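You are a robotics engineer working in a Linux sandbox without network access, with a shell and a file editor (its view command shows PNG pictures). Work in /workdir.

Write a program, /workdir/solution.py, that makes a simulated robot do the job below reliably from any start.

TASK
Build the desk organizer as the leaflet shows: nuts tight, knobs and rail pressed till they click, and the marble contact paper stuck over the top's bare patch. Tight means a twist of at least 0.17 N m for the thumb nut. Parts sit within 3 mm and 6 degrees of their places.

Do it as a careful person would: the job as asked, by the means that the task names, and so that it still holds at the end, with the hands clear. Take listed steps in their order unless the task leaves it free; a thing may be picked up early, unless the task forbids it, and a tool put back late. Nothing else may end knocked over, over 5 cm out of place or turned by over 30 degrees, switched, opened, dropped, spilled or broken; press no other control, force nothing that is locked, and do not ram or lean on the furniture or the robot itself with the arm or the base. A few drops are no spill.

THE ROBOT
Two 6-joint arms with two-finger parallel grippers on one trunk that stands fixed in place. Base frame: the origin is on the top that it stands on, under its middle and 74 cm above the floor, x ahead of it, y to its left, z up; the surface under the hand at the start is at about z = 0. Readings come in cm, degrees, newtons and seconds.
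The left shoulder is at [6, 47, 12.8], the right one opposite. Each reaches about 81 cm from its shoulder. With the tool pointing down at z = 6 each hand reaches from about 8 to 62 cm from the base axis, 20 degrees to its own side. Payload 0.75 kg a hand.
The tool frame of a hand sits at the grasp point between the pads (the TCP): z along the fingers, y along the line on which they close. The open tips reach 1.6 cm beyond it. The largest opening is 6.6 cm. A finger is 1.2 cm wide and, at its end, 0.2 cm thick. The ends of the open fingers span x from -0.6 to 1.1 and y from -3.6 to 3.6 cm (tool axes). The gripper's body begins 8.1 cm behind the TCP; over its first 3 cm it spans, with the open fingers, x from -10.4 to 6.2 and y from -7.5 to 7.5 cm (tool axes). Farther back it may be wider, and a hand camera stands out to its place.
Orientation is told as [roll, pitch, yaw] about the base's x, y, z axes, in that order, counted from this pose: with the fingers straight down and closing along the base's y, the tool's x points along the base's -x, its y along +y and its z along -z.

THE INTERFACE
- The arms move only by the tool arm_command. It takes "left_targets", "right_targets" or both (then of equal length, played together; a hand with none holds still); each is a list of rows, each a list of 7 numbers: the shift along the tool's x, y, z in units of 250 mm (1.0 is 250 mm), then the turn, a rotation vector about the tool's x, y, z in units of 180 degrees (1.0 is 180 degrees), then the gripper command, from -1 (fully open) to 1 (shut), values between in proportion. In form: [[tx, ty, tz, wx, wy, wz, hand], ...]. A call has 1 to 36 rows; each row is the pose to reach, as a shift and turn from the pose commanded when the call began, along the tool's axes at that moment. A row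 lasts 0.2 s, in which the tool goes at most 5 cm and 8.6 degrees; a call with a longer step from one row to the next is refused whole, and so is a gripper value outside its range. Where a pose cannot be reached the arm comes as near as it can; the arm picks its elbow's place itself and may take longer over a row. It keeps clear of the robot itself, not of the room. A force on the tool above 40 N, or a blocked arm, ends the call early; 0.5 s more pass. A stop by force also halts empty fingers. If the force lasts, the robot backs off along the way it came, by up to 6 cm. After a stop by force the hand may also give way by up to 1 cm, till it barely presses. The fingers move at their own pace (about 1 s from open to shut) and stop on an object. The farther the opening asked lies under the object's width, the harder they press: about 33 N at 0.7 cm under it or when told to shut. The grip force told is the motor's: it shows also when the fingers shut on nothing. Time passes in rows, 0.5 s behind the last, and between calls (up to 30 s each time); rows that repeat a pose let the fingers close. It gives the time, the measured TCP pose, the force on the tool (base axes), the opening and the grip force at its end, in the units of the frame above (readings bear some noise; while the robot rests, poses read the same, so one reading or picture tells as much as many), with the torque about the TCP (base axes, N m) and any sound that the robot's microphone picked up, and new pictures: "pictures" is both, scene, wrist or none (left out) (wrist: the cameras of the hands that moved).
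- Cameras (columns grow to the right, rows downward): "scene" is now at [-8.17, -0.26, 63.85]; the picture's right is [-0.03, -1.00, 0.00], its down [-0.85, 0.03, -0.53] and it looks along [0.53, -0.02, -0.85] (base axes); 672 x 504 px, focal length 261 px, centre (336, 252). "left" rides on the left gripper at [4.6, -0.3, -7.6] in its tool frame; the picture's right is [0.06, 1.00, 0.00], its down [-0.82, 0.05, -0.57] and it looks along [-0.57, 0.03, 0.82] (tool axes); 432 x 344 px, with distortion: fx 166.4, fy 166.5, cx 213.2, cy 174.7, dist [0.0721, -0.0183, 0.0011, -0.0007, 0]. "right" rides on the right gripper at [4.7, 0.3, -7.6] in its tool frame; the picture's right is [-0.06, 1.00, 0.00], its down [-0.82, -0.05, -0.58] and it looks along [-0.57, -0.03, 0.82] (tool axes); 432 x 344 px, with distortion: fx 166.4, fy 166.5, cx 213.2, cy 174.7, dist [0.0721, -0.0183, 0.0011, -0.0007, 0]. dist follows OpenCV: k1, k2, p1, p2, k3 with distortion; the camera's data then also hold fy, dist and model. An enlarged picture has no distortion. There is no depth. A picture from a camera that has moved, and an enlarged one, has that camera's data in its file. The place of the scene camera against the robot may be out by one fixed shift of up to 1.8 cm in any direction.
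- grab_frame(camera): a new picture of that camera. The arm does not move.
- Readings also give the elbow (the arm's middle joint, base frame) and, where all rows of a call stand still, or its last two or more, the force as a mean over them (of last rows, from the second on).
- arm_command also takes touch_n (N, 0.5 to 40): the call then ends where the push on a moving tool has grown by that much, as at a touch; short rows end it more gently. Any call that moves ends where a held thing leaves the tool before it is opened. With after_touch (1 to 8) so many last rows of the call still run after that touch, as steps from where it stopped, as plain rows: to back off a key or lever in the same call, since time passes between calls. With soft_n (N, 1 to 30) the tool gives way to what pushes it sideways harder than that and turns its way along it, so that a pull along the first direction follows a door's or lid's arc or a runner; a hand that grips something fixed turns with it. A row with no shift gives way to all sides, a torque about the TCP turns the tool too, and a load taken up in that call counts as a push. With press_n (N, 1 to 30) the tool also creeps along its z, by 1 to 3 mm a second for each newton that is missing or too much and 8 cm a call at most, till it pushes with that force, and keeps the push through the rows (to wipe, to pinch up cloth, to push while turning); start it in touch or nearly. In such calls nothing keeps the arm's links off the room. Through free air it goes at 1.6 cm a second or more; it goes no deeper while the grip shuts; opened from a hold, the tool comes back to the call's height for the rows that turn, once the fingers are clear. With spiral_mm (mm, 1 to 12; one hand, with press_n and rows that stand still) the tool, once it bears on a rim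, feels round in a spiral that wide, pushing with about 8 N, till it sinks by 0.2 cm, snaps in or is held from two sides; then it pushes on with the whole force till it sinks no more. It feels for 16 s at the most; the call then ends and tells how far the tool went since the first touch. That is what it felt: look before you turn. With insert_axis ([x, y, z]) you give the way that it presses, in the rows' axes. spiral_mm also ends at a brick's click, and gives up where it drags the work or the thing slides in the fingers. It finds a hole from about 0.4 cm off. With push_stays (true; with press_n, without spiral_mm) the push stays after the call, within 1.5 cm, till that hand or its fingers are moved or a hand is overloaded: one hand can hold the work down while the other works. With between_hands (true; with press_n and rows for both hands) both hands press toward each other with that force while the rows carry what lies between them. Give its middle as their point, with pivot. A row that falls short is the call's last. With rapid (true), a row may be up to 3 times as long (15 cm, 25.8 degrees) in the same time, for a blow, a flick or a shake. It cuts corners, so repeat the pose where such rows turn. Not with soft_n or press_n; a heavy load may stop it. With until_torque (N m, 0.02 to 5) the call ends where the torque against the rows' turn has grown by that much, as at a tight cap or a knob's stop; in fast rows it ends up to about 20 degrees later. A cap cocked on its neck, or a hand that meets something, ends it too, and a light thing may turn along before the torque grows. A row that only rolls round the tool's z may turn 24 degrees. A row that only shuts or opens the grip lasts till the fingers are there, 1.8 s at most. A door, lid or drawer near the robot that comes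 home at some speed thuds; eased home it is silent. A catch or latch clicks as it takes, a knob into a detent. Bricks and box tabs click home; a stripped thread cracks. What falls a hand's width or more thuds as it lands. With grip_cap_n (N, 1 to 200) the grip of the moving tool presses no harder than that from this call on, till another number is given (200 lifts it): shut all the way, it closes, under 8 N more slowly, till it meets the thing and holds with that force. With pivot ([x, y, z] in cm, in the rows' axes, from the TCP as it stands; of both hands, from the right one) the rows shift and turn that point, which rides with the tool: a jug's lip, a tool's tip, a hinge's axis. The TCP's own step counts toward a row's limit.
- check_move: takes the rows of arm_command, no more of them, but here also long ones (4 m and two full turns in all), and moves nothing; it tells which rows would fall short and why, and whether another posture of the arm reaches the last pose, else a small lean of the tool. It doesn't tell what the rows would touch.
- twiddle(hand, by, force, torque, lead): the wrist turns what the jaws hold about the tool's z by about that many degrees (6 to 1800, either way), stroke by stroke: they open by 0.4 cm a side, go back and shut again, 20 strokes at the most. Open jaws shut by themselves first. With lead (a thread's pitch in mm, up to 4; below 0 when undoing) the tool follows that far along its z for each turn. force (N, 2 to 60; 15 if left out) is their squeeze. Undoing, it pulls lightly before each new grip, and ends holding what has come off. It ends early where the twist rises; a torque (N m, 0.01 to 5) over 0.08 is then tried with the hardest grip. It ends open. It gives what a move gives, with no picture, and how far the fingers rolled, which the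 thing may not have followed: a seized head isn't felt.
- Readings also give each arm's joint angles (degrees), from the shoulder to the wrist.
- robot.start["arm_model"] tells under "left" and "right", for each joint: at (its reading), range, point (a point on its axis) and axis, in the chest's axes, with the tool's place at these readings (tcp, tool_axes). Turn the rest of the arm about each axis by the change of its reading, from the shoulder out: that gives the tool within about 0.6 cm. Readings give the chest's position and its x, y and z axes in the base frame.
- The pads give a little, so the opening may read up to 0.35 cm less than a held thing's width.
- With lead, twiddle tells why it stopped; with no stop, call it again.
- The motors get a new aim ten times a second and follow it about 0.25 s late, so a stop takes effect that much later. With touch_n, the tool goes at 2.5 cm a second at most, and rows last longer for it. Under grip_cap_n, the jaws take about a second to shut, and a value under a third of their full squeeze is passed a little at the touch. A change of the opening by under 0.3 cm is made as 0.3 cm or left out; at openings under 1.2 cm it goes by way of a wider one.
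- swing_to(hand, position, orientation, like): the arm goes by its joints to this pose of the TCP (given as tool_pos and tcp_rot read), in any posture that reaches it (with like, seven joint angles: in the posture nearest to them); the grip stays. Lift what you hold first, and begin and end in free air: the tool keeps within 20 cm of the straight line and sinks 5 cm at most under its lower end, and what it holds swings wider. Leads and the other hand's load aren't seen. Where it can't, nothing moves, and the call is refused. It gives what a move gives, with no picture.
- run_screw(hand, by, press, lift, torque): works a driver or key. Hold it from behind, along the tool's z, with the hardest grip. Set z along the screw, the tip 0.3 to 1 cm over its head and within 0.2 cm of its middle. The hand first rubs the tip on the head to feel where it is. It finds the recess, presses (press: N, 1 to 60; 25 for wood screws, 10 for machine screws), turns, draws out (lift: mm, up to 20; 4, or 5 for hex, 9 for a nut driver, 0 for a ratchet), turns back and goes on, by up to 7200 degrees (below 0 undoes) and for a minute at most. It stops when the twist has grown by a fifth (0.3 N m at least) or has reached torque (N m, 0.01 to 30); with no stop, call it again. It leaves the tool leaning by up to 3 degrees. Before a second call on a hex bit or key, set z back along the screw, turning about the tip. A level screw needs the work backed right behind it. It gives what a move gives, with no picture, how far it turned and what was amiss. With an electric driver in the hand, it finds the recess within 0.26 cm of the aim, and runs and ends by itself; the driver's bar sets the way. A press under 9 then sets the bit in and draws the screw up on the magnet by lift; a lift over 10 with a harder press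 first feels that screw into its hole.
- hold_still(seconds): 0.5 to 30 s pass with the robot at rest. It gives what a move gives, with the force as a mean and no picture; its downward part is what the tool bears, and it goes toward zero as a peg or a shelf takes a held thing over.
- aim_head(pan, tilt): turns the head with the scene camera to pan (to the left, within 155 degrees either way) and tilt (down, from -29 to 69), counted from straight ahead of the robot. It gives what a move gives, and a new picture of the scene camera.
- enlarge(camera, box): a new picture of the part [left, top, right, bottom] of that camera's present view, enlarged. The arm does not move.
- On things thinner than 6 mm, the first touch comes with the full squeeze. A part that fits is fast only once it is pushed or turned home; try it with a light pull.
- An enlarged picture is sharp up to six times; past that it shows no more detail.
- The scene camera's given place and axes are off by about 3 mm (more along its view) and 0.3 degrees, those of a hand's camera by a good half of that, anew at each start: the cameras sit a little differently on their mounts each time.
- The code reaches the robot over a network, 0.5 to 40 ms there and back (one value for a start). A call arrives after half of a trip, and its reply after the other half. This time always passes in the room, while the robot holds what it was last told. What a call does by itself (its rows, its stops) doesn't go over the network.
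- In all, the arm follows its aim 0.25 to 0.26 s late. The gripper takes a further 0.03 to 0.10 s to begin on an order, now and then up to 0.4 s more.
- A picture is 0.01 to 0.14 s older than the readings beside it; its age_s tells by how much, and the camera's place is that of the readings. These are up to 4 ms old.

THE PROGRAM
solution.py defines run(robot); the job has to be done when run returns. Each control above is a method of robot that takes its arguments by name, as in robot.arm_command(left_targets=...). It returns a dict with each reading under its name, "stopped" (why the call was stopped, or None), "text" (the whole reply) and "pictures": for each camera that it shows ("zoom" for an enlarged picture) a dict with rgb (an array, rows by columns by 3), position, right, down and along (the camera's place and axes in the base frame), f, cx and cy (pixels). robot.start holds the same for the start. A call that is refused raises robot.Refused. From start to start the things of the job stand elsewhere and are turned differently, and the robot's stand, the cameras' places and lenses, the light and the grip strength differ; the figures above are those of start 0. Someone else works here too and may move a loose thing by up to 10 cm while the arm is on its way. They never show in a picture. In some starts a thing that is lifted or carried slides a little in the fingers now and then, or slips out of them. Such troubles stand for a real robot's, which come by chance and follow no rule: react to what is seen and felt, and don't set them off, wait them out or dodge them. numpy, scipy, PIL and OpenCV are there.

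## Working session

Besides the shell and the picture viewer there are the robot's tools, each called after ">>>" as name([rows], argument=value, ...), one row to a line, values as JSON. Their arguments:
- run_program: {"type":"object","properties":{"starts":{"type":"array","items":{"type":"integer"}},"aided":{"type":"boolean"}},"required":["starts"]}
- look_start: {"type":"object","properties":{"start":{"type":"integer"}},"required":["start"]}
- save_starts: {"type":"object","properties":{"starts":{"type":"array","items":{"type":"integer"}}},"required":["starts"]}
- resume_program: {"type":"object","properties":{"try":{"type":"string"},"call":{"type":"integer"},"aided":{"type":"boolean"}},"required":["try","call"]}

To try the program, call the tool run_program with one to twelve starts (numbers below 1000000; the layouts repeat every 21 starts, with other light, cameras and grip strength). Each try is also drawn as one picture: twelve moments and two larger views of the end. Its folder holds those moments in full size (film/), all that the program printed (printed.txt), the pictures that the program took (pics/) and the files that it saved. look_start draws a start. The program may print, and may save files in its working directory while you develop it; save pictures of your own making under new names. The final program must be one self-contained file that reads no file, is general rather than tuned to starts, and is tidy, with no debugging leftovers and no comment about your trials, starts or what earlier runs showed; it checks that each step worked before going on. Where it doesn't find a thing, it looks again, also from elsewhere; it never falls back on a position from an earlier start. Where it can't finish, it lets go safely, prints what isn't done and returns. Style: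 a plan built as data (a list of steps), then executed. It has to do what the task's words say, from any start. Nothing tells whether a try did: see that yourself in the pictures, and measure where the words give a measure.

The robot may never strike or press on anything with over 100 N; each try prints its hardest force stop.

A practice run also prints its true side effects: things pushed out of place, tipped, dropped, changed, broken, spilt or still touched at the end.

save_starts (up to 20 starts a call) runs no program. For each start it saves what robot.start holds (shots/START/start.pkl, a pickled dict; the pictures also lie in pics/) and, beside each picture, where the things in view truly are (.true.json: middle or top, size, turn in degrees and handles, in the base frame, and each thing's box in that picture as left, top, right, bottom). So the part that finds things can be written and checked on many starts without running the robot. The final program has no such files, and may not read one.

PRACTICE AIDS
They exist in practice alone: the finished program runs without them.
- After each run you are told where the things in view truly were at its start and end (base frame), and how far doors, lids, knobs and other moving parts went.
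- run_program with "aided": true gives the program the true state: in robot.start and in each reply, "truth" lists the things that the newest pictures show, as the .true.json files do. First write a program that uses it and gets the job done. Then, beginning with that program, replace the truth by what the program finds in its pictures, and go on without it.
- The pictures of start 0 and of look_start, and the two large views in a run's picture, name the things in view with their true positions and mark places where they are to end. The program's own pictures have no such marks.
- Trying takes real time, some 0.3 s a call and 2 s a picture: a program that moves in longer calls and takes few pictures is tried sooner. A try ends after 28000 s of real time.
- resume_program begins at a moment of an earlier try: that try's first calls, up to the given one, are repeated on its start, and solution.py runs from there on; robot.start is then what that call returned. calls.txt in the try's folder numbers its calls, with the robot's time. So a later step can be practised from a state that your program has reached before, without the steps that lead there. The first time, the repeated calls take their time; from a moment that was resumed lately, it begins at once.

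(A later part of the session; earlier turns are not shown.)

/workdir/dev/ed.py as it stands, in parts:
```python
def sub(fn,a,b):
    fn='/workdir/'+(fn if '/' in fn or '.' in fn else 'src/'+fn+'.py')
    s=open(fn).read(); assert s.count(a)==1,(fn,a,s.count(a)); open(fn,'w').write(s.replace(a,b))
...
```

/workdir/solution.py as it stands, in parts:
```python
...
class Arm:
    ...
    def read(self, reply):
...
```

>>> run_program(starts=[147,149,150,152,153,154,158,159,161,163,164,166])

```text
start 147: the program ran to its end; ended at 1651 s after 1250 calls; force stops 0; side effects: none; picture: runs/064_start147/film.png
truly, at the start (base frame, cm): organizer base middle [32.0, 0.7, 4.2], turned -87.0 degrees; short upright middle [27.4, 40.1, 3.6], turned -81.0 degrees; short upright middle [29.4, 27.7, 3.6], turned -81.0 degrees; short upright middle [32.9, 34.6, 3.6], turned -81.0 degrees; back panel middle [37.5, 35.4, 3.6], turned -81.0 degrees; top panel middle [42.0, 36.1, 6.6], turned -81.0 degrees; little drawer middle [48.3, -28.7, 4.9], turned 103.0 degrees; little drawer middle [32.0, -45.2, 4.9], turned -179.0 degrees; tall cup middle [16.0, -27.1, 4.5], turned -104.0 degrees; short cup middle [8.9, -7.8, 2.3], turned -84.0 degrees; marble contact paper middle [35.8, -26.8, 6.0], turned -98.0 degrees; thumb nut middle [22.2, -8.1, 1.1], turned 173.0 degrees; thumb nut middle [63.0, -26.9, 1.1], turned 103.0 degrees; drawer knob middle [19.3, 10.4, 1.3], turned 72.0 degrees; brass rail middle [49.3, -5.3, 2.1], turned 46.0 degrees; peeling block middle [37.6, -27.1, 3.0], turned -98.0 degrees
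truly, at the end (base frame, cm): organizer base middle [28.1, 4.4, 4.2], turned -89.0 degrees; short upright middle [27.7, -0.2, 3.8], turned -179.0 degrees; short upright middle [27.5, 15.8, 3.8], turned -179.0 degrees; short upright middle [27.6, 7.7, 3.8], turned 1.0 degrees; back panel middle [33.0, 7.8, 3.8], turned 91.0 degrees; top panel middle [28.1, 7.8, 7.0], turned -89.0 degrees; little drawer middle [28.0, 3.8, 4.0], turned -88.0 degrees; little drawer middle [27.8, 11.7, 4.0], turned -89.0 degrees; tall cup middle [31.1, -8.2, 5.5], turned -104.0 degrees; short cup middle [25.5, -8.2, 3.3], turned -143.0 degrees; marble contact paper middle [27.1, 7.8, 7.4], turned -90.0 degrees; thumb nut middle [27.9, 18.0, 8.4], turned 18.0 degrees; thumb nut middle [28.2, -2.4, 8.4], turned -155.0 degrees; drawer knob middle [22.5, 3.7, 4.0], turned -88.0 degrees; drawer knob middle [22.3, 11.6, 4.0], turned -89.0 degrees; brass rail middle [32.7, 7.8, 8.8], turned 91.0 degrees
start the right nut FAILED the nut did not find its way in call 530

start 149: the program ran to its end; ended at 1763 s after 1279 calls; force stops 0; side effects: none; picture: runs/064_start149/film.png
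truly, at the start (base frame, cm): organizer base middle [26.8, 2.0, 4.2], turned -90.0 degrees; short upright middle [17.8, 37.4, 3.6], turned -83.0 degrees; short upright middle [19.5, 24.9, 3.6], turned -83.0 degrees; short upright middle [23.2, 31.7, 3.6], turned -83.0 degrees; back panel middle [27.8, 32.3, 3.6], turned -83.0 degrees; top panel middle [32.3, 32.9, 6.6], turned -83.0 degrees; little drawer middle [46.3, -18.2, 4.9], turned -75.0 degrees; little drawer middle [20.2, -20.9, 4.9], turned -77.0 degrees; tall cup middle [31.9, -50.3, 4.5], turned -60.0 degrees; short cup middle [10.3, -0.2, 2.3], turned 20.0 degrees; marble contact paper middle [33.9, -26.2, 6.0], turned -89.0 degrees; thumb nut middle [16.4, 1.0, 1.1], turned -42.0 degrees; thumb nut middle [21.2, -31.1, 1.1], turned 140.0 degrees; drawer knob middle [48.4, 10.5, 1.3], turned -152.0 degrees; drawer knob middle [48.9, -29.3, 1.3], turned -32.0 degrees; brass rail middle [41.7, 12.2, 0.4], turned 131.0 degrees
truly, at the end (base frame, cm): organizer base middle [27.8, 0.2, 4.2], turned -94.0 degrees; short upright middle [27.0, -4.4, 3.8], turned 176.0 degrees; short upright middle [27.6, 3.6, 3.8], turned -4.0 degrees; back panel middle [33.0, 3.2, 3.8], turned 86.0 degrees; top panel middle [28.1, 3.7, 7.0], turned -94.0 degrees; little drawer middle [27.6, -0.4, 4.0], turned -94.0 degrees; little drawer middle [28.2, 7.5, 4.0], turned -94.0 degrees; tall cup middle [29.7, -12.5, 5.5], turned -6.0 degrees; short cup middle [23.9, -12.0, 3.3], turned -103.0 degrees; marble contact paper middle [27.1, 3.7, 7.4], turned -94.0 degrees; thumb nut middle [28.8, 13.8, 8.4], turned 165.0 degrees; thumb nut middle [27.3, -6.6, 8.4], turned 121.0 degrees; drawer knob middle [22.7, 7.9, 4.0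], turned 86.0 degrees; drawer knob middle [22.2, 0.0, 4.0], turned 86.0 degrees; brass rail middle [32.6, 3.3, 8.8], turned 86.0 degrees; kraft bag middle [37.8, 62.5, 6.4]
fit the back panel FAILED the back sits 6 mm and 12 degrees off its place call 267
tighten the nuts FAILED the fingers came off the nut call 654
set the short cup in FAILED the right arm was stopped: it fell short call 1252

start 150: the program ran to its end; ended at 1539 s after 1142 calls; force stops 0; side effects: none; picture: runs/064_start150/film.png
truly, at the start (base frame, cm): organizer base middle [31.5, -1.7, 4.2], turned -88.0 degrees; short upright middle [19.4, 37.2, 3.6], turned -106.0 degrees; short upright middle [16.0, 25.1, 3.6], turned -106.0 degrees; short upright middle [22.1, 29.9, 3.6], turned -106.0 degrees; back panel middle [26.6, 28.6, 3.6], turned -106.0 degrees; top panel middle [31.0, 27.4, 6.6], turned -106.0 degrees; little drawer middle [55.2, -22.0, 4.9], turned 141.0 degrees; little drawer middle [19.9, -41.1, 4.9], turned 102.0 degrees; tall cup middle [34.6, -52.6, 4.5], turned 68.0 degrees; short cup middle [19.3, -14.1, 2.3], turned -174.0 degrees; marble contact paper middle [26.8, -34.3, 6.0], turned -93.0 degrees; thumb nut middle [48.2, -18.3, 1.1], turned -2.0 degrees; thumb nut middle [42.7, -15.9, 1.1], turned -92.0 degrees; drawer knob middle [47.3, 33.3, 1.3], turned 178.0 degrees; drawer knob middle [48.0, 26.1, 1.3], turned 138.0 degrees; brass rail middle [45.4, -2.6, 3.2], turned -91.0 degrees
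truly, at the end (base frame, cm): organizer base middle [31.9, -2.1, 4.2], turned -88.0 degrees; short upright middle [31.6, -6.8, 3.8], turned -178.0 degrees; short upright middle [31.1, 9.3, 3.8], turned -178.0 degrees; short upright middle [31.4, 1.2, 3.8], turned 2.0 degrees; back panel middle [36.8, 1.4, 3.8], turned 92.0 degrees; top panel middle [31.9, 1.3, 7.0], turned -88.0 degrees; little drawer middle [31.6, 5.2, 4.0], turned -88.0 degrees; little drawer middle [31.8, -2.7, 4.0], turned -88.0 degrees; tall cup middle [35.2, -14.5, 5.5], turned 130.0 degrees; short cup middle [29.3, -14.7, 3.3], turned 158.0 degrees; marble contact paper middle [30.9, 1.3, 7.4], turned -89.0 degrees; thumb nut middle [32.1, -8.9, 8.4], turned 91.0 degrees; thumb nut middle [31.5, 11.5, 8.4], turned 139.0 degrees; drawer knob middle [26.4, -2.9, 4.0], turned -88.0 degrees; drawer knob middle [26.1, 5.0, 4.0], turned 92.0 degrees; brass rail middle [36.5, 1.4, 8.8], turned -88.0 degrees
start the left nut FAILED the nut is not where it was call 371

start 152: the program ran to its end; ended at 1536 s after 1113 calls; force stops 0; side effects: none; picture: runs/064_start152/film.png
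truly, at the start (base frame, cm): organizer base middle [32.5, -10.4, 4.2], turned -95.0 degrees; short upright middle [22.2, 32.4, 3.6], turned -95.0 degrees; short upright middle [21.0, 19.9, 3.6], turned -95.0 degrees; short upright middle [26.2, 25.7, 3.6], turned -95.0 degrees; back panel middle [30.8, 25.3, 3.6], turned -95.0 degrees; top panel middle [35.4, 24.9, 6.6], turned -95.0 degrees; little drawer middle [57.2, -35.3, 4.9], turned 53.0 degrees; little drawer middle [17.4, -32.8, 4.9], turned -77.0 degrees; tall cup middle [29.9, -37.4, 4.5], turned 86.0 degrees; short cup middle [22.8, -46.1, 2.3], turned -174.0 degrees; marble contact paper middle [40.8, -37.7, 6.0], turned -88.0 degrees; thumb nut middle [24.6, -30.9, 1.1], turned 119.0 degrees; thumb nut middle [6.7, -15.6, 1.1], turned -3.0 degrees; drawer knob middle [17.6, -17.3, 1.3], turned 42.0 degrees; drawer knob middle [21.9, -10.3, 1.3], turned -17.0 degrees; brass rail middle [52.0, -13.5, 0.4], turned 79.0 degrees
truly, at the end (base frame, cm): organizer base middle [29.1, -4.1, 4.2], turned -90.0 degrees; short upright middle [28.7, -8.7, 3.8], turned -180.0 degrees; short upright middle [28.6, 7.3, 3.8], turned -180.0 degrees; short upright middle [28.7, -0.7, 3.8], turned 0.0 degrees; back panel middle [34.1, -0.6, 3.8], turned 90.0 degrees; top panel middle [29.2, -0.6, 7.0], turned -90.0 degrees; little drawer middle [29.0, -4.7, 4.0], turned -90.0 degrees; little drawer middle [29.0, 3.4, 4.0], turned -90.0 degrees; tall cup middle [32.2, -16.6, 5.6], turned 100.0 degrees; short cup middle [26.2, -16.6, 3.3], turned 47.0 degrees; marble contact paper middle [28.2, -0.7, 7.4], turned -90.0 degrees; thumb nut middle [29.2, -10.9, 8.4], turned -3.0 degrees; thumb nut middle [29.1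, 9.5, 8.4], turned -44.0 degrees; drawer knob middle [23.6, -4.7, 4.0], turned 90.0 degrees; drawer knob middle [23.5, 3.4, 4.0], turned 90.0 degrees; brass rail middle [33.8, -0.6, 8.8], turned 90.0 degrees

start 153: the program ran to its end; ended at 1724 s after 1318 calls; force stops 0; side effects: none; picture: runs/064_start153/film.png
truly, at the start (base frame, cm): organizer base middle [31.6, -6.2, 4.2], turned 94.0 degrees; short upright middle [24.8, 31.6, 3.6], turned -85.0 degrees; short upright middle [26.0, 19.1, 3.6], turned -85.0 degrees; short upright middle [29.9, 25.8, 3.6], turned -85.0 degrees; back panel middle [34.5, 26.3, 3.6], turned -85.0 degrees; top panel middle [39.1, 26.7, 6.6], turned -85.0 degrees; little drawer middle [48.5, -29.2, 4.9], turned -50.0 degrees; little drawer middle [59.7, -39.9, 4.9], turned -4.0 degrees; tall cup middle [23.2, -46.6, 4.5], turned -151.0 degrees; short cup middle [48.3, -49.1, 2.3], turned 6.0 degrees; marble contact paper middle [36.6, -32.6, 6.0], turned -95.0 degrees; thumb nut middle [37.8, -45.7, 1.1], turned 144.0 degrees; thumb nut middle [25.9, -32.1, 1.1], turned 9.0 degrees; drawer knob middle [44.3, 14.4, 1.3], turned -84.0 degrees; drawer knob middle [52.8, -4.3, 1.3], turned 74.0 degrees; brass rail middle [18.8, -4.4, 2.1], turned 69.0 degrees
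truly, at the end (base frame, cm): organizer base middle [35.5, -5.8, 4.2], turned -95.0 degrees; short upright middle [34.7, -10.4, 3.8], turned 176.0 degrees; short upright middle [35.3, -2.4, 3.8], turned -5.0 degrees; back panel middle [40.8, -2.8, 3.8], turned -95.0 degrees; top panel middle [35.8, -2.5, 7.0], turned -94.0 degrees; little drawer middle [35.9, 1.4, 4.0], turned -95.0 degrees; little drawer middle [35.3, -6.4, 4.0], turned -94.0 degrees; tall cup middle [37.4, -18.5, 5.5], turned -111.0 degrees; short cup middle [31.6, -18.0, 3.3], turned 46.0 degrees; marble contact paper middle [34.8, -2.4, 7.4], turned -95.0 degrees; thumb nut middle [34.9, -12.6, 8.4], turned -148.0 degrees; thumb nut middle [36.5, 7.7, 8.4], turned 8.0 degrees; drawer knob middle [29.9, -6.0, 4.0], turned 85.0 degrees; drawer knob middle [30.5, 1.8, 4.0], turned -94.0 degrees; brass rail middle [40.4, -2.8, 8.8], turned 86.0 degrees; kraft bag middle [42.8, 57.5, 6.4]
start the right nut FAILED the right arm was stopped: stopped in row 1 (right hand): the held thing left the tool; the commanded pose is  call 492
start the right nut FAILED the right arm was stopped: stopped in row 4 (right hand): the held thing left the tool; the commanded pose is  call 582
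slide the right drawer in FAILED the drawer sits 5 mm and 1 degrees off its place call 1084
press the left knob in FAILED the knob sits 3 mm and 6 degrees off its place call 1178

start 154: the program ran to its end; ended at 1613 s after 1203 calls; force stops 0; side effects: none; picture: runs/064_start154/film.png
truly, at the start (base frame, cm): organizer base middle [28.3, -1.8, 4.2], turned -91.0 degrees; short upright middle [13.4, 32.9, 3.6], turned -82.0 degrees; short upright middle [15.1, 20.5, 3.6], turned -82.0 degrees; short upright middle [18.8, 27.3, 3.6], turned -82.0 degrees; back panel middle [23.4, 28.0, 3.6], turned -82.0 degrees; top panel middle [27.9, 28.6, 6.6], turned -82.0 degrees; little drawer middle [40.3, -25.1, 4.9], turned 176.0 degrees; little drawer middle [31.9, -53.3, 4.9], turned -168.0 degrees; tall cup middle [49.5, -42.4, 4.5], turned 133.0 degrees; short cup middle [1.8, -28.9, 2.3], turned -15.0 degrees; marble contact paper middle [25.2, -34.2, 6.0], turned -102.0 degrees; thumb nut middle [19.0, -31.8, 1.1], turned 152.0 degrees; drawer knob middle [45.0, 32.5, 1.3], turned -103.0 degrees; drawer knob middle [42.8, -34.4, 1.3], turned -152.0 degrees; brass rail middle [12.6, -14.9, 2.1], turned 152.0 degrees; fittings block middle [40.8, -3.0, 0.9], turned -90.0 degrees
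truly, at the end (base frame, cm): organizer base middle [28.7, -2.6, 4.2], turned -92.0 degrees; short upright middle [28.4, 0.8, 3.8], turned -2.0 degrees; short upright middle [28.6, 8.8, 3.8], turned 178.0 degrees; short upright middle [28.1, -7.2, 3.8], turned 178.0 degrees; back panel middle [33.8, 0.6, 3.8], turned 88.0 degrees; top panel middle [28.8, 0.8, 7.0], turned -92.0 degrees; little drawer middle [28.8, 4.7, 4.0], turned -92.0 degrees; little drawer middle [28.5, -3.3, 4.0], turned -92.0 degrees; tall cup middle [31.2, -15.2, 5.5], turned -170.0 degrees; short cup middle [25.3, -15.1, 3.3], turned 102.0 degrees; marble contact paper middle [27.9, 0.8, 7.4], turned -93.0 degrees; thumb nut middle [29.1, 11.0, 8.4], turned 51.0 degrees; thumb nut middle [28.4, -9.4, 8.4], turned -19.0 degrees; drawer knob middle [23.3, 4.9, 4.0], turned -92.0 degrees; drawer knob middle [23.1, -3.1, 4.0], turned 88.0 degrees; brass rail middle [33.4, 0.7, 8.8], turned 88.0 degrees
slide the right drawer in FAILED the right arm was stopped: it fell short call 942

start 158: the program ran to its end; ended at 1748 s after 1252 calls; force stops 0; side effects: none; picture: runs/064_start158/film.png
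truly, at the start (base frame, cm): organizer base middle [17.2, 11.0, 4.2], turned -90.0 degrees; short upright middle [33.3, 36.1, 3.6], turned -76.0 degrees; short upright middle [36.4, 23.9, 3.6], turned -76.0 degrees; short upright middle [39.3, 31.2, 3.6], turned -76.0 degrees; back panel middle [43.8, 32.3, 3.6], turned -76.0 degrees; top panel middle [48.2, 33.4, 6.6], turned -76.0 degrees; little drawer middle [50.1, -32.3, 4.9], turned -9.0 degrees; little drawer middle [48.6, -11.2, 4.9], turned 1.0 degrees; tall cup middle [58.1, -20.1, 4.5], turned -169.0 degrees; short cup middle [39.5, -14.0, 2.3], turned 83.0 degrees; marble contact paper middle [38.5, -29.1, 6.0], turned -90.0 degrees; thumb nut middle [31.9, -22.9, 1.1], turned 165.0 degrees; thumb nut middle [37.8, -41.4, 1.1], turned 159.0 degrees; drawer knob middle [49.5, -16.3, 1.3], turned -141.0 degrees; drawer knob middle [39.6, -7.2, 1.3], turned 155.0 degrees; brass rail middle [37.5, 10.6, 0.4], turned 144.0 degrees
truly, at the end (base frame, cm): organizer base middle [28.9, -4.6, 4.2], turned -93.0 degrees; short upright middle [28.2, -9.2, 3.8], turned 178.0 degrees; short upright middle [28.9, 6.8, 3.8], turned 178.0 degrees; short upright middle [28.6, -1.2, 3.8], turned -3.0 degrees; back panel middle [34.0, -1.4, 3.8], turned -93.0 degrees; top panel middle [29.0, -1.2, 7.0], turned -93.0 degrees; little drawer middle [29.0, 2.8, 4.0], turned -93.0 degrees; little drawer middle [28.7, -5.2, 4.0], turned -93.0 degrees; tall cup middle [31.2, -17.3, 5.5], turned 83.0 degrees; short cup middle [25.4, -16.9, 3.3], turned -103.0 degrees; marble contact paper middle [28.1, -1.1, 7.4], turned -93.0 degrees; thumb nut middle [28.5, -11.4, 8.4], turned -92.0 degrees; thumb nut middle [29.5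, 9.0, 8.4], turned 110.0 degrees; drawer knob middle [23.6, 3.1, 4.0], turned 87.0 degrees; drawer knob middle [23.3, -5.0, 4.0], turned 87.0 degrees; brass rail middle [33.6, -1.4, 8.8], turned -93.0 degrees
start the right nut FAILED the nut did not find its way in call 535

start 159: the program ran to its end; ended at 1588 s after 1196 calls; force stops 0; side effects: none; picture: runs/064_start159/film.png
truly, at the start (base frame, cm): organizer base middle [34.4, 3.7, 4.2], turned -90.0 degrees; short upright middle [20.0, 42.4, 3.6], turned -88.0 degrees; short upright middle [20.5, 29.8, 3.6], turned -88.0 degrees; short upright middle [24.9, 36.3, 3.6], turned -88.0 degrees; back panel middle [29.5, 36.5, 3.6], turned -88.0 degrees; top panel middle [34.1, 36.6, 6.6], turned -88.0 degrees; little drawer middle [49.8, -16.8, 4.9], turned -56.0 degrees; little drawer middle [46.2, -40.3, 4.9], turned -178.0 degrees; tall cup middle [17.2, -27.3, 4.5], turned 28.0 degrees; short cup middle [14.9, 5.3, 2.3], turned 104.0 degrees; marble contact paper middle [38.4, -27.7, 6.0], turned -87.0 degrees; thumb nut middle [26.4, -28.1, 1.1], turned 119.0 degrees; thumb nut middle [21.9, -15.8, 1.1], turned 145.0 degrees; drawer knob middle [52.7, -0.9, 1.3], turned -83.0 degrees; drawer knob middle [52.4, 15.5, 1.3], turned 4.0 degrees; brass rail middle [50.0, 1.7, 3.2], turned -100.0 degrees
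truly, at the end (base frame, cm): organizer base middle [29.1, 6.7, 4.2], turned -89.0 degrees; short upright middle [28.7, 2.0, 3.8], turned -179.0 degrees; short upright middle [28.6, 18.0, 3.8], turned -179.0 degrees; short upright middle [28.7, 10.0, 3.8], turned 1.0 degrees; back panel middle [34.1, 10.1, 3.8], turned -89.0 degrees; top panel middle [29.1, 10.1, 7.0], turned -89.0 degrees; little drawer middle [28.9, 14.1, 4.0], turned -90.0 degrees; little drawer middle [29.0, 5.9, 4.0], turned -89.0 degrees; tall cup middle [32.1, -5.9, 5.5], turned 30.0 degrees; short cup middle [26.3, -5.9, 3.3], turned -116.0 degrees; marble contact paper middle [28.1, 10.1, 7.4], turned -90.0 degrees; thumb nut middle [29.2, -0.1, 8.4], turned 120.0 degrees; thumb nut middle [29.0, 20.3, 8.4], turned 121.0 degrees; drawer knob middle [23.6, 5.8, 4.0], turned 91.0 degrees; drawer knob middle [23.4, 14.1, 4.0], turned 90.0 degrees; brass rail middle [33.7, 10.2, 8.8], turned -89.0 degrees

start 161: the program ran to its end; ended at 1712 s after 1316 calls; force stops 0; side effects: none; picture: runs/064_start161/film.png
truly, at the start (base frame, cm): organizer base middle [31.4, -3.8, 4.2], turned -90.0 degrees; short upright middle [16.4, 35.3, 3.6], turned -88.0 degrees; short upright middle [16.8, 22.7, 3.6], turned -88.0 degrees; short upright middle [21.2, 29.2, 3.6], turned -88.0 degrees; back panel middle [25.8, 29.4, 3.6], turned -88.0 degrees; top panel middle [30.4, 29.5, 6.6], turned -88.0 degrees; little drawer middle [57.6, -33.7, 4.9], turned -129.0 degrees; little drawer middle [32.5, -52.9, 4.9], turned 53.0 degrees; tall cup middle [19.3, -46.9, 4.5], turned 14.0 degrees; short cup middle [17.7, -8.8, 2.3], turned 51.0 degrees; marble contact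 paper middle [39.7, -31.6, 6.0], turned -74.0 degrees; thumb nut middle [27.5, -38.5, 1.1], turned -134.0 degrees; thumb nut middle [24.8, -31.4, 1.1], turned 79.0 degrees; drawer knob middle [49.8, -28.6, 1.3], turned 179.0 degrees; drawer knob middle [19.4, 8.2, 1.3], turned -71.0 degrees; brass rail middle [45.7, 11.1, 2.1], turned -35.0 degrees
truly, at the end (base frame, cm): organizer base middle [28.3, -2.1, 4.2], turned -89.0 degrees; short upright middle [28.0, -6.7, 3.8], turned -179.0 degrees; back panel middle [33.2, 1.4, 3.8], turned 91.0 degrees; top panel middle [28.2, 1.3, 7.0], turned -89.0 degrees; little drawer middle [28.0, 5.4, 4.0], turned -89.0 degrees; little drawer middle [28.2, -2.8, 4.0], turned -89.0 degrees; tall cup middle [31.5, -14.6, 5.5], turned 60.0 degrees; short cup middle [25.6, -14.7, 3.3], turned -113.0 degrees; marble contact paper middle [27.2, 1.3, 7.4], turned -89.0 degrees; thumb nut middle [28.4, -8.9, 8.4], turned -102.0 degrees; thumb nut middle [28.0, 11.5, 8.4], turned 68.0 degrees; drawer knob middle [22.5, 5.3, 4.0], turned -89.0 degrees; drawer knob middle [22.7, -2.9, 4.0], turned 91.0 degrees; brass rail middle [32.8, 1.4, 8.8], turned -89.0 degrees; kraft bag middle [42.8, 57.5, 6.4]; push pin tub middle [34.8, -68.0, 2.6], turned -80.0 degrees
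press the left knob in FAILED the knob is not where it was call 1039
press the left knob in FAILED the knob is not where it was call 1055
press the right knob in FAILED the fingers missed the knob call 1129
press the right knob in FAILED the fingers missed the knob call 1141

start 163: the program ran to its end; ended at 1857 s after 1366 calls; force stops 0; side effects: none; picture: runs/064_start163/film.png
truly, at the start (base frame, cm): organizer base middle [22.9, 0.6, 4.2], turned 86.0 degrees; short upright middle [26.5, 40.6, 3.6], turned -85.0 degrees; short upright middle [27.6, 28.1, 3.6], turned -85.0 degrees; short upright middle [31.6, 34.7, 3.6], turned -85.0 degrees; back panel middle [36.2, 35.1, 3.6], turned -85.0 degrees; top panel middle [40.8, 35.5, 6.6], turned -85.0 degrees; little drawer middle [37.9, -14.6, 4.9], turned -38.0 degrees; little drawer middle [43.5, -40.9, 4.9], turned 155.0 degrees; tall cup middle [0.8, -12.6, 4.5], turned 65.0 degrees; short cup middle [11.1, -7.8, 2.3], turned 89.0 degrees; marble contact paper middle [26.0, -31.0, 6.0], turned -75.0 degrees; thumb nut middle [19.2, -45.5, 1.1], turned -43.0 degrees; thumb nut middle [44.1, -31.1, 1.1], turned 135.0 degrees; drawer knob middle [35.8, -26.6, 1.3], turned 156.0 degrees; drawer knob middle [18.6, -20.7, 1.3], turned -148.0 degrees; brass rail middle [40.3, 12.1, 2.1], turned -90.0 degrees
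truly, at the end (base frame, cm): organizer base middle [24.0, -9.9, 4.2], turned -31.0 degrees; short upright middle [20.8, -8.5, 3.8], turned 59.0 degrees; short upright middle [13.9, -4.4, 3.8], turned -121.0 degrees; short upright middle [27.7, -12.6, 3.8], turned 59.0 degrees; back panel middle [23.6, -3.8, 3.8], turned 149.0 degrees; top panel middle [21.0, -8.1, 7.0], turned -30.0 degrees; little drawer middle [24.5, -10.3, 4.0], turned -31.0 degrees; tall cup middle [36.2, -13.9, 5.6], turned 48.0 degrees; short cup middle [33.2, -18.7, 3.3], turned -112.0 degrees; marble contact paper middle [20.5, -9.0, 7.4], turned -31.0 degrees; thumb nut middle [29.8, -13.3, 8.4], turned -134.0 degrees; thumb nut middle [12.3, -2.9, 8.4], turned 89.0 degrees; drawer knob middle [14.8, -10.9, 4.0], turned 149.0 degrees; drawer knob middle [21.8, -15.0, 4.0], turned -31.0 degrees; brass rail middle [23.3, -4.2, 8.8], turned -30.0 degrees; kraft bag middle [33.1, 62.2, 6.4]
set out the base FAILED the right arm was stopped: stopped in row 5 (right hand): the held thing left the tool; the commanded pose is  call 133
press the right knob in FAILED the right arm was stopped: it fell short call 1267
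set the short cup in FAILED the right arm was stopped: stopped in row 1 (right hand): the held thing left the tool; the commanded pose is  call 1322

start 164: the program ran to its end; ended at 1884 s after 1373 calls; force stops 0; side effects: none; picture: runs/064_start164/film.png
truly, at the start (base frame, cm): organizer base middle [21.0, 0.2, 4.2], turned 102.0 degrees; short upright middle [23.0, 39.9, 3.6], turned -90.0 degrees; short upright middle [23.1, 27.3, 3.6], turned -90.0 degrees; short upright middle [27.7, 33.6, 3.6], turned -90.0 degrees; back panel middle [32.3, 33.6, 3.6], turned -90.0 degrees; top panel middle [36.9, 33.7, 6.6], turned -90.0 degrees; little drawer middle [52.7, -31.9, 4.9], turned -79.0 degrees; little drawer middle [20.9, -43.4, 4.9], turned -60.0 degrees; tall cup middle [6.4, -22.6, 4.5], turned 43.0 degrees; short cup middle [27.0, -29.7, 2.3], turned -140.0 degrees; marble contact paper middle [40.5, -28.0, 6.0], turned -108.0 degrees; thumb nut middle [34.8, -49.4, 1.1], turned -122.0 degrees; thumb nut middle [45.8, -13.5, 1.1], turned 52.0 degrees; drawer knob middle [41.3, -14.3, 1.3], turned 90.0 degrees; drawer knob middle [46.7, 15.3, 1.3], turned 41.0 degrees; brass rail middle [40.5, 0.0, 2.1], turned 92.0 degrees
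truly, at the end (base frame, cm): organizer base middle [29.8, 3.5, 4.2], turned -88.0 degrees; short upright middle [29.5, -1.1, 3.8], turned -178.0 degrees; short upright middle [29.0, 14.9, 3.8], turned -178.0 degrees; short upright middle [29.3, 6.9, 3.8], turned 1.0 degrees; back panel middle [34.8, 7.1, 3.8], turned 92.0 degrees; top panel middle [29.7, 7.0, 7.0], turned -89.0 degrees; little drawer middle [29.4, 10.8, 4.0], turned -89.0 degrees; little drawer middle [29.7, 2.9, 4.0], turned -89.0 degrees; tall cup middle [33.0, -8.9, 5.5], turned 0.0 degrees; short cup middle [27.2, -9.1, 3.3], turned -107.0 degrees; marble contact paper middle [28.7, 7.0, 7.4], turned -89.0 degrees; thumb nut middle [29.4, 17.1, 8.4], turned -119.0 degrees; thumb nut middle [30.0, -3.3, 8.4], turned 69.0 degrees; drawer knob middle [24.0, 10.7, 4.0], turned -89.0 degrees; drawer knob middle [24.2, 2.8, 4.0], turned 91.0 degrees; brass rail middle [34.3, 7.1, 8.8], turned 91.0 degrees
lay the top on FAILED the knob is not where it was call 341
straighten the back panel FAILED the back panel leans outwards call 1281
straighten the back panel FAILED the back panel leans outwards call 1307
Not done: straighten the back panel (the back panel leans outwards).

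start 166: the program ran to its end; ended at 1480 s after 1100 calls; force stops 0; side effects: none; picture: runs/064_start166/film.png
truly, at the start (base frame, cm): organizer base middle [31.5, 0.8, 4.2], turned -91.0 degrees; short upright middle [29.9, 36.9, 3.6], turned -91.0 degrees; short upright middle [29.7, 24.3, 3.6], turned -91.0 degrees; short upright middle [34.4, 30.6, 3.6], turned -91.0 degrees; back panel middle [39.0, 30.5, 3.6], turned -91.0 degrees; top panel middle [43.6, 30.4, 6.6], turned -91.0 degrees; little drawer middle [15.7, -29.5, 4.9], turned -153.0 degrees; little drawer middle [65.1, -36.9, 4.9], turned -175.0 degrees; tall cup middle [53.7, -32.7, 4.5], turned -44.0 degrees; short cup middle [47.5, -11.8, 2.3], turned -142.0 degrees; marble contact paper middle [39.1, -27.4, 6.0], turned -75.0 degrees; thumb nut middle [28.7, -23.2, 1.1], turned -126.0 degrees; thumb nut middle [24.8, -32.1, 1.1], turned -1.0 degrees; drawer knob middle [24.7, 30.0, 1.3], turned -50.0 degrees; drawer knob middle [53.7, 12.2, 1.3], turned -175.0 degrees; brass rail middle [16.5, 3.4, 2.1], turned -105.0 degrees
truly, at the end (base frame, cm): organizer base middle [32.0, 0.0, 4.2], turned -91.0 degrees; short upright middle [31.4, -4.6, 3.8], turned 179.0 degrees; short upright middle [31.8, 11.4, 3.8], turned 179.0 degrees; short upright middle [31.6, 3.4, 3.8], turned -1.0 degrees; back panel middle [37.1, 3.3, 3.8], turned 89.0 degrees; top panel middle [32.1, 3.5, 7.0], turned -91.0 degrees; little drawer middle [32.0, 7.4, 4.0], turned -91.0 degrees; little drawer middle [31.8, -0.6, 4.0], turned -91.0 degrees; tall cup middle [34.6, -12.5, 5.5], turned -46.0 degrees; short cup middle [28.7, -12.5, 3.3], turned -173.0 degrees; marble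 contact paper middle [31.1, 3.5, 7.4], turned -91.0 degrees; thumb nut middle [32.3, 13.6, 8.4], turned 72.0 degrees; thumb nut middle [31.8, -6.8, 8.4], turned -76.0 degrees; drawer knob middle [26.6, 7.5, 4.0], turned 89.0 degrees; drawer knob middle [26.4, -0.5, 4.0], turned 89.0 degrees; brass rail middle [36.7, 3.4, 8.8], turned -91.0 degrees
```

```bash
cd /workdir; grep -n "def attempt" -A60 src/h_steps.py | head -120; cat dev/build.py
```

```text
565:def attempt(desk, step):
566-    """Tries a step a few times, in other postures where there are any. Gives what was wrong in the end, or None."""
567-    for arm in desk.arms:
568-        arm.shunned = []
569-    for tries in itertools.count(1):
570-        desk.last_stop = None
571-        try:
572-            return perform(desk, step)
573-        except (Trouble, ValueError, desk.robot.Refused) as flaw:
574-            FAILED(desk, step, flaw)
575-            part = step.part(desk)
576-            if tries >= (2 if part and (part.fast or not step.bring) else 7):
577-                return flaw
578-            if desk.last_stop:
579-                desk.last_stop.arm.shunned += [desk.last_stop.q] * (5 if isinstance(flaw, OutOfReach) else 1)
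580-        finally:
581-            withdraw(desk)
582-
583-
584-def empty_hands(desk):
585-    """Puts down whatever the hands still hold."""
586-    for arm in desk.arms:
587-        if arm.held:
588-            with contextlib.suppress(Trouble, desk.robot.Refused):
589-                park(desk, arm.held, [])
590-            withdraw(desk)
591-
592-
593-def run(robot):
594-    desk = Desk(robot)
595-    for k, step in enumerate(PLAN):
596-        flaw = attempt(desk, step)
597-        if flaw:
598-            print(f"Not done: {step.name} ({flaw}).")
599-        if flaw and not step.part(desk):
600-            empty_hands(desk)
601-            for later in PLAN[k + 1:]:
602-                print(f"Not done: {later.name}.")
603-            return
604-
605-
606-def SNAP(*_):
607-    pass
608-
609-
610-TRUTH = FAILED = SNAP
"""Concatenates src/ into one file. usage: build.py [out]"""
import re,glob,sys,ast
HEAD='''"""Builds the desk organizer of the leaflet with two arms.

The parts are found, and lined up with their seats, by fitting their outlines to the edges in the cameras' pictures.
PLAN, near the end, lists the steps. run() works through them, checks each one, and tries it again where it failed.
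"""

'''
out=[]
for fn in sorted(glob.glob('/workdir/src/*.py')):
    s=open(fn).read()
    s=re.sub(r'^from [a-h]_\w+ import \*\n+','',s,flags=re.M)
    s=re.sub(r'^def (SHOW|SNAP)\(\*_\):\n    pass\n*','',s,flags=re.M)
    s=re.sub(r'^(RECORD = SHOW|TRUTH = FAILED = SNAP)\n*','',s,flags=re.M)
    s=re.sub(r'^def note\(.*\n.*\n*','',s,flags=re.M)
    s=re.sub(r'^ *for k, part in enumerate\(doubts\):\n *note\(.*\n','',s,flags=re.M)
    s=re.sub(r'return note\(.*','return',s)
    s=re.sub(r'^ *(note|SHOW|RECORD|SNAP|TRUTH|FAILED)\(.*\n','',s,flags=re.M)
    s=s.replace('reply = arm.push(point, force * way)','arm.push(point, force * way)')
    out.append(s.strip('\n'))
text=HEAD+'\n\n\n'.join(out)+'\n'
ast.parse(text)
assert not re.search(r'\b(note|SHOW|RECORD|SNAP|TRUTH|FAILED)\(',text)
open(sys.argv[1] if sys.argv[1:] else '/workdir/solution.py','w').write(text)
print(text.count('\n'),'lines; longest',max(map(len,text.split('\n'))))
```

```bash
cd /workdir; cat > /tmp/e.py <<'EOF'
from ed import *
sub('h_steps', '''                return flaw
            if desk.last_stop:
''', '''                return flaw
            print(f"Trying again: {step.name} ({flaw}).")
            if desk.last_stop:
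''')
EOF
cd dev; cat ed.py | head -30; python3 - < /tmp/e.py; cd ..; diff -r src /tmp/src_064 | grep -v pycache | head; python3 dev/build.py; python3 -m pyflakes solution.py 2>&1 | head; grep -n -i -E "pickle|open\(|truth|debug|start [0-9]|trial|earlier run" solution.py | head
```

```text
def sub(fn,a,b):
    fn='/workdir/'+(fn if '/' in fn or '.' in fn else 'src/'+fn+'.py')
    s=open(fn).read(); assert s.count(a)==1,(fn,a,s.count(a)); open(fn,'w').write(s.replace(a,b))
def between(fn,a,b,new):
    fn='/workdir/'+(fn if '/' in fn or '.' in fn else 'src/'+fn+'.py')
    s=open(fn).read(); assert s.count(a)==1,(fn,a,s.count(a)); i=s.index(a); j=s.index(b,i+1) if b else len(s); open(fn,'w').write(s[:i]+new+s[j:])
diff -r src/h_steps.py /tmp/src_064/h_steps.py
578d577
<             print(f"Trying again: {step.name} ({flaw}).")
2777 lines; longest 139
python3.13: No module named pyflakes
```

```bash
cd /workdir; sed -n 1,140p solution.py
```

```text
"""Builds the desk organizer of the leaflet with two arms.

The parts are found, and lined up with their seats, by fitting their outlines to the edges in the cameras' pictures.
PLAN, near the end, lists the steps. run() works through them, checks each one, and tries it again where it failed.
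"""

import contextlib
import copy
import functools
import itertools
from dataclasses import dataclass, field, replace

import cv2
import numpy as np
from scipy.spatial.transform import Rotation

cv2.setNumThreads(1)

# ----------------------------------------------------------------------------
# Geometry. Lengths are in cm, angles in degrees, poses are 4 x 4 matrices.
# ----------------------------------------------------------------------------

EX, EY, EZ = np.eye(3)
TOOL_DOWN = np.diag([-1.0, 1.0, -1.0, 1.0])
norm = np.linalg.norm


def unit(v):
    v = np.asarray(v, float)
    return v / np.maximum(norm(v, axis=-1, keepdims=True), 1e-12)


def cross(a, b):
    return np.array([a[1] * b[2] - a[2] * b[1], a[2] * b[0] - a[0] * b[2], a[0] * b[1] - a[1] * b[0]])


def ramp(value, low, high):
    return np.clip((value - low) / (high - low), 0, 1)


def wrap(angle, period=360.0):
    return (angle + period / 2) % period - period / 2


def rotation(rotvec):
    return cv2.Rodrigues(np.radians(np.asarray(rotvec, float)))[0]


def rotvec_of(matrix):
    skew = np.array([matrix[2, 1] - matrix[1, 2], matrix[0, 2] - matrix[2, 0], matrix[1, 0] - matrix[0, 1]]) / 2
    cosine = (matrix[0, 0] + matrix[1, 1] + matrix[2, 2] - 1) / 2
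    if cosine < -0.9:
        return Rotation.from_matrix(matrix[:3, :3]).as_rotvec(degrees=True)
    sine = max(norm(skew), 1e-12)
    return skew * np.degrees(np.arctan2(sine, cosine)) / sine


def pose(position=(0, 0, 0), axes=None):
    out = np.eye(4)
    out[:3, 3] = position
    if axes is not None:
        out[:3, :3] = axes[:3, :3]
    return out


def shift(x=0.0, y=0.0, z=0.0):
    return pose((x, y, z))


def turn(axis, angle):
    return pose(axes=rotation(np.asarray(axis, float) * angle))


def turn_about(point, axis, angle):
    return pose(point) @ turn(axis, angle) @ pose(-np.asarray(point, float))


def spins(count):
    return [turn(EZ, 360 * k / count) for k in range(count)]


def flat_pose(x, y, yaw, z=0.0):
    return shift(x, y, z) @ turn(EZ, yaw)


def frame(position, z_axis, y_axis):
    """The pose with this z axis and its y axis as near as can be to y_axis."""
    z = unit(z_axis)
    x = unit(cross(y_axis, z))
    return pose(position, np.column_stack([x, cross(z, x), z]))


def inv(T):
    return pose(-T[:3, :3].T @ T[:3, 3], T[:3, :3].T)


def apply(T, points):
    return np.asarray(points, float) @ T[:3, :3].T + T[:3, 3]


def yaw_of(T):
    return float(np.degrees(np.arctan2(T[1, 0], T[0, 0])))


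def angle_between(a, b):
    return float(np.degrees(np.arccos(np.clip(unit(a) @ unit(b), -1, 1))))


def twist(six):
    """The pose of a shift and a rotation vector."""
    return pose(six[:3], rotation(six[3:]))


def twist_of(T):
    return np.concatenate([T[:3, 3], rotvec_of(T)])


def gap(A, B):
    """Distance and angle between two poses."""
    six = twist_of(inv(A) @ B)
    return float(norm(six[:3])), float(norm(six[3:]))


def blend(A, B, share):
    return A @ twist(share * twist_of(inv(A) @ B))


def lifted(T, height):
    return shift(z=height) @ T


def grid_points(low, high, spacing):
    """Points on the surface of a box."""
    lines = [np.linspace(a, b, int(np.ceil((b - a) / spacing)) + 1) for a, b in zip(low, high)]
    points = np.array(list(itertools.product(*lines)))
    return points[((points == low) | (points == high)).any(axis=1)]


class Kinematics:
    """Forward and inverse kinematics of one arm, sized from the robot's own arm model."""
```

```bash
cd /workdir; cat > /tmp/lint.py <<'EOF'
import ast,re,builtins,collections
src=open('/workdir/solution.py').read(); t=ast.parse(src)
# unused locals
for f in ast.walk(t):
    if isinstance(f,ast.FunctionDef):
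        st=collections.Counter(); ld=collections.Counter()
        for n in ast.walk(f):
            if isinstance(n,ast.Name):
                (st if isinstance(n.ctx,ast.Store) else ld)[n.id]+=1
            if isinstance(n,ast.AugAssign) and isinstance(n.target,ast.Name): pass
        un=[k for k in st if k not in ld and not k.startswith('_')]
        ua=[a.arg for a in f.args.args if a.arg not in ld and a.arg not in('self',) and not a.arg.startswith('_')]
        if un or ua: print(f.name,f.lineno,'unused',un,'args',ua)
# unused top-level / methods / attributes
names=collections.Counter(re.findall(r'\w+',src))
for n in ast.walk(t):
    if isinstance(n,(ast.FunctionDef,ast.ClassDef)) and names[n.name]<2 and not n.name.startswith('__'): print('unused def',n.name,n.lineno)
for n in t.body:
    if isinstance(n,ast.Assign):
        for x in ast.walk(n):
            if isinstance(x,ast.Name) and isinstance(x.ctx,ast.Store) and names[x.id]<2: print('unused const',x.id)
sa=collections.Counter(); la=collections.Counter()
for n in ast.walk(t):
    if isinstance(n,ast.Attribute): (sa if isinstance(n.ctx,ast.Store) else la)[n.attr]+=1
print('attrs never read',[k for k in sa if k not in la])
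top=[n.name for n in t.body if isinstance(n,(ast.FunctionDef,ast.ClassDef))]
print('dups',[k for k,v in collections.Counter(top).items() if v>1])
import importlib.util
sp=importlib.util.spec_from_file_location('s','/workdir/solution.py'); m=importlib.util.module_from_spec(sp); import sys; sys.modules['s']=m; sp.loader.exec_module(m)
import symtable
def walk(tb):
    for s in tb.get_symbols():
        if s.is_global() and s.is_referenced() and not hasattr(m,s.get_name()) and not hasattr(builtins,s.get_name()): print('undefined',s.get_name(),tb.get_name())
    for c in tb.get_children(): walk(c)
walk(symtable.symtable(src,'s','exec'))
EOF
python3 /tmp/lint.py; cd dev; sed -n 1,25p fake.py | head -40
```

```text
fetch 2024 unused ['cost'] args []
attrs never read []
dups []
undefined kind top
undefined shape top
undefined box top
undefined half top
undefined angle top
undefined radius top
undefined height top
undefined stance top
undefined low top
undefined high top
undefined x top
undefined h top
undefined bend top
undefined yaw top
undefined side top
undefined leans top
undefined cost top
undefined roll top
undefined foot top
undefined width top
undefined head top
undefined z top
undefined flatter top
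undefined dip top
undefined steeper top
undefined out top
undefined k top
# kinematic stand-in for the robot: checks planning on the saved layouts
import sys;sys.path.insert(0,'/workdir/dev')
from boot import *
import h_steps,g_skills,f_plan,e_survey
class Fake:
    class Refused(Exception): pass
    def __init__(s,n):
        s.start=pickle.load(open(f'/workdir/shots/{n}/start.pkl','rb'));s.t=0;s.state=dict(s.start)
    def set(s,arm,aim,near):
        s.aims[arm.name]=aim;q=arm.kin.nearest(aim,near)
        if q is None: print('UNREACHABLE aim');q=near
        q=q+arm.sag(q);T=arm.kin.forward(q);h=arm.name
        s.state.update({h+'_tool_pos':T[:3,3],h+'_tcp_rot':Rotation.from_matrix((T@TOOL_DOWN)[:3,:3]).as_euler('xyz',degrees=True),h+'_joint angles':np.insert(q,2,0),'text':'heard: snap','stopped':None})
    def arm_command(s,left_targets=None,right_targets=None,**k):
        arm=s.desk.left if left_targets else s.desk.right;rows=left_targets or right_targets;s.t+=.5+.2*len(rows)
        s.set(arm,s.aims[arm.name]@twist(np.array(rows[-1][:6])*[25,25,25,180,180,180]),arm.goal)
        s.state[arm.name+'_grip_width']=max(arm.opening,s.w.get(arm.name,0) if arm.held or s.picking is arm else 2.4 if any(f.name in('regrip','tighten_nuts','wind') for f in traceback.extract_stack()) else 0)
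        s.state[arm.name+'_torque']=[0,0,.5 if any(f.name=='tighten_nuts' for f in traceback.extract_stack()) else .1]
        return s.state
    def swing_to(s,hand,position,orientation,like):
        s.set(getattr(s.desk,hand),pose(position,Rotation.from_euler('xyz',orientation,degrees=True).as_matrix())@TOOL_DOWN,np.array(like)[Kinematics.JOINTS]);return s.state
Arm.BAND=Arm.BAND*0
Desk.look=lambda *a,**k:None
Desk.measure=lambda *a:True
real=g_skills.pick
```

```bash
cd /workdir; sed -n 2020,2060p solution.py; grep -n "def top" solution.py; grep -n "^ *pass$" solution.py
```

```text
            return set_down(desk, part, down)
    raise Trouble(f"the {part.kind} cannot be put out of the way")


def fetch(desk, kind, site):
    """Gets a loose part of this kind into a hold in which it can be left at the site. Gives the part and that stop."""
    avoid = [work_space(site.places[0] if kind == "base" else desk.base.pose)]
    for arm in desk.arms:
        if arm.held:
            fits = arm.held.kind == kind and arm.hold in site.holds
            leave = fits and best_stop(desk, arm, arm.held, present_hold(arm), site, 7.0 if kind in SMALL else 99.0)
            if leave and not leave.blockers:
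                return arm.held, leave
            park(desk, arm.held, avoid)
    if all(part.doubtful for part in desk.loose(kind)):
        find(desk, kind)
    for _ in range(8):
        astray = [part for part in desk.loose(kind) if gap(part.pose, site.places[0])[0] < 4]
        legs = [(*best_leg(desk, part, site), part) for part in astray or desk.loose(kind)]
        cost, stops, direct, part = min(legs, key=lambda leg: leg[0], default=(0, [None], False, None))
        if stops[0] is None and part and part.toppled and all_stops(desk, part, take_site(part, RIGHTING[kind]), desk.arms, 0):
            turns = [turn(EZ, yaw) @ lifted(stance, 0.2) for stance in (FALLEN[kind][0], resting(kind, turn(EX, 105)))
                     for yaw in (-90, -60, -120)]
            park(desk, part, [(desk.base.pose, [21, 12, 30]), (part.pose, [3, 3, 3])], RIGHTING[kind], turns)
            desk.lose(part)
            find(desk, kind)
            continue
        if stops[0] is None:
            desk.parts = [part for part in desk.parts if part is desk.base or part not in desk.loose(kind)]
            desk.lost ^= {kind}
            raise Trouble(f"no {kind} is in sight and within reach")
        take, *passing, leave = stops
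        if take.blockers or leave.blockers:
            park(desk, (take.blockers + leave.blockers)[0], avoid + take.shadow() + leave.shadow())
            continue
        pick(desk, part, take)
        if passing:
            approach(desk, passing[0], passing[0].tool)
            pick(desk, part, passing[1])
        if direct:
            return part, leave
695:    def toppled(self):
```

```bash
cd /workdir; cat > /tmp/e.py <<'EOF'
from ed import *
import glob,os
for f in glob.glob('/workdir/src/*.py'):
    s=open(f).read()
    a="        cost, stops, direct, part = min(legs,"
    if a in s:
        sub(os.path.basename(f)[:-3], a, "        _, stops, direct, part = min(legs,"); print(f)
EOF
cd dev; python3 - < /tmp/e.py; grep -n -A3 "_, stops, direct, part = min(legs" ../src/*.py | head; grep -n "note(.*cost" ../src/*.py | head
```

```text
/workdir/src/g_skills.py
../src/g_skills.py:125:        _, stops, direct, part = min(legs, key=lambda leg: leg[0], default=(0, [None], False, None))
../src/g_skills.py-126-        if stops[0] is None and part and part.toppled and all_stops(desk, part, take_site(part, RIGHTING[kind]), desk.arms, 0):
../src/g_skills.py-127-            turns = [turn(EZ, yaw) @ lifted(stance, 0.2) for stance in (FALLEN[kind][0], resting(kind, turn(EX, 105)))
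../src/g_skills.py-128-                     for yaw in (-90, -60, -120)]
../src/g_skills.py:138:        note('leg', kind, direct, take.arm.name, cost, take.hold.cost, *(stop.q for stop in stops), [p.kind for p in take.blockers + leave.blockers])
../src/g_skills.py:158:    note('reach', part.kind, stop.arm.name, stop.cost, stop.q, [p.kind for p in stop.blockers])
../src/h_steps.py:79:        note('trial', T[:2, 3], yaw_of(T), np.array([cost]))
```

```bash
cd /workdir; sed -i "138s/take.arm.name, cost, /take.arm.name, /" src/g_skills.py; python3 dev/build.py; python3 /tmp/lint.py | grep -v " top$"; cp solution.py /tmp/solution_clean_D.py; cd dev; timeout 280 python3 fake.py 1 2>&1 | grep -E "Not done|Trying|Error|Traceback|UNREACH" | head
```

```text
2777 lines; longest 139
attrs never read []
dups []
```

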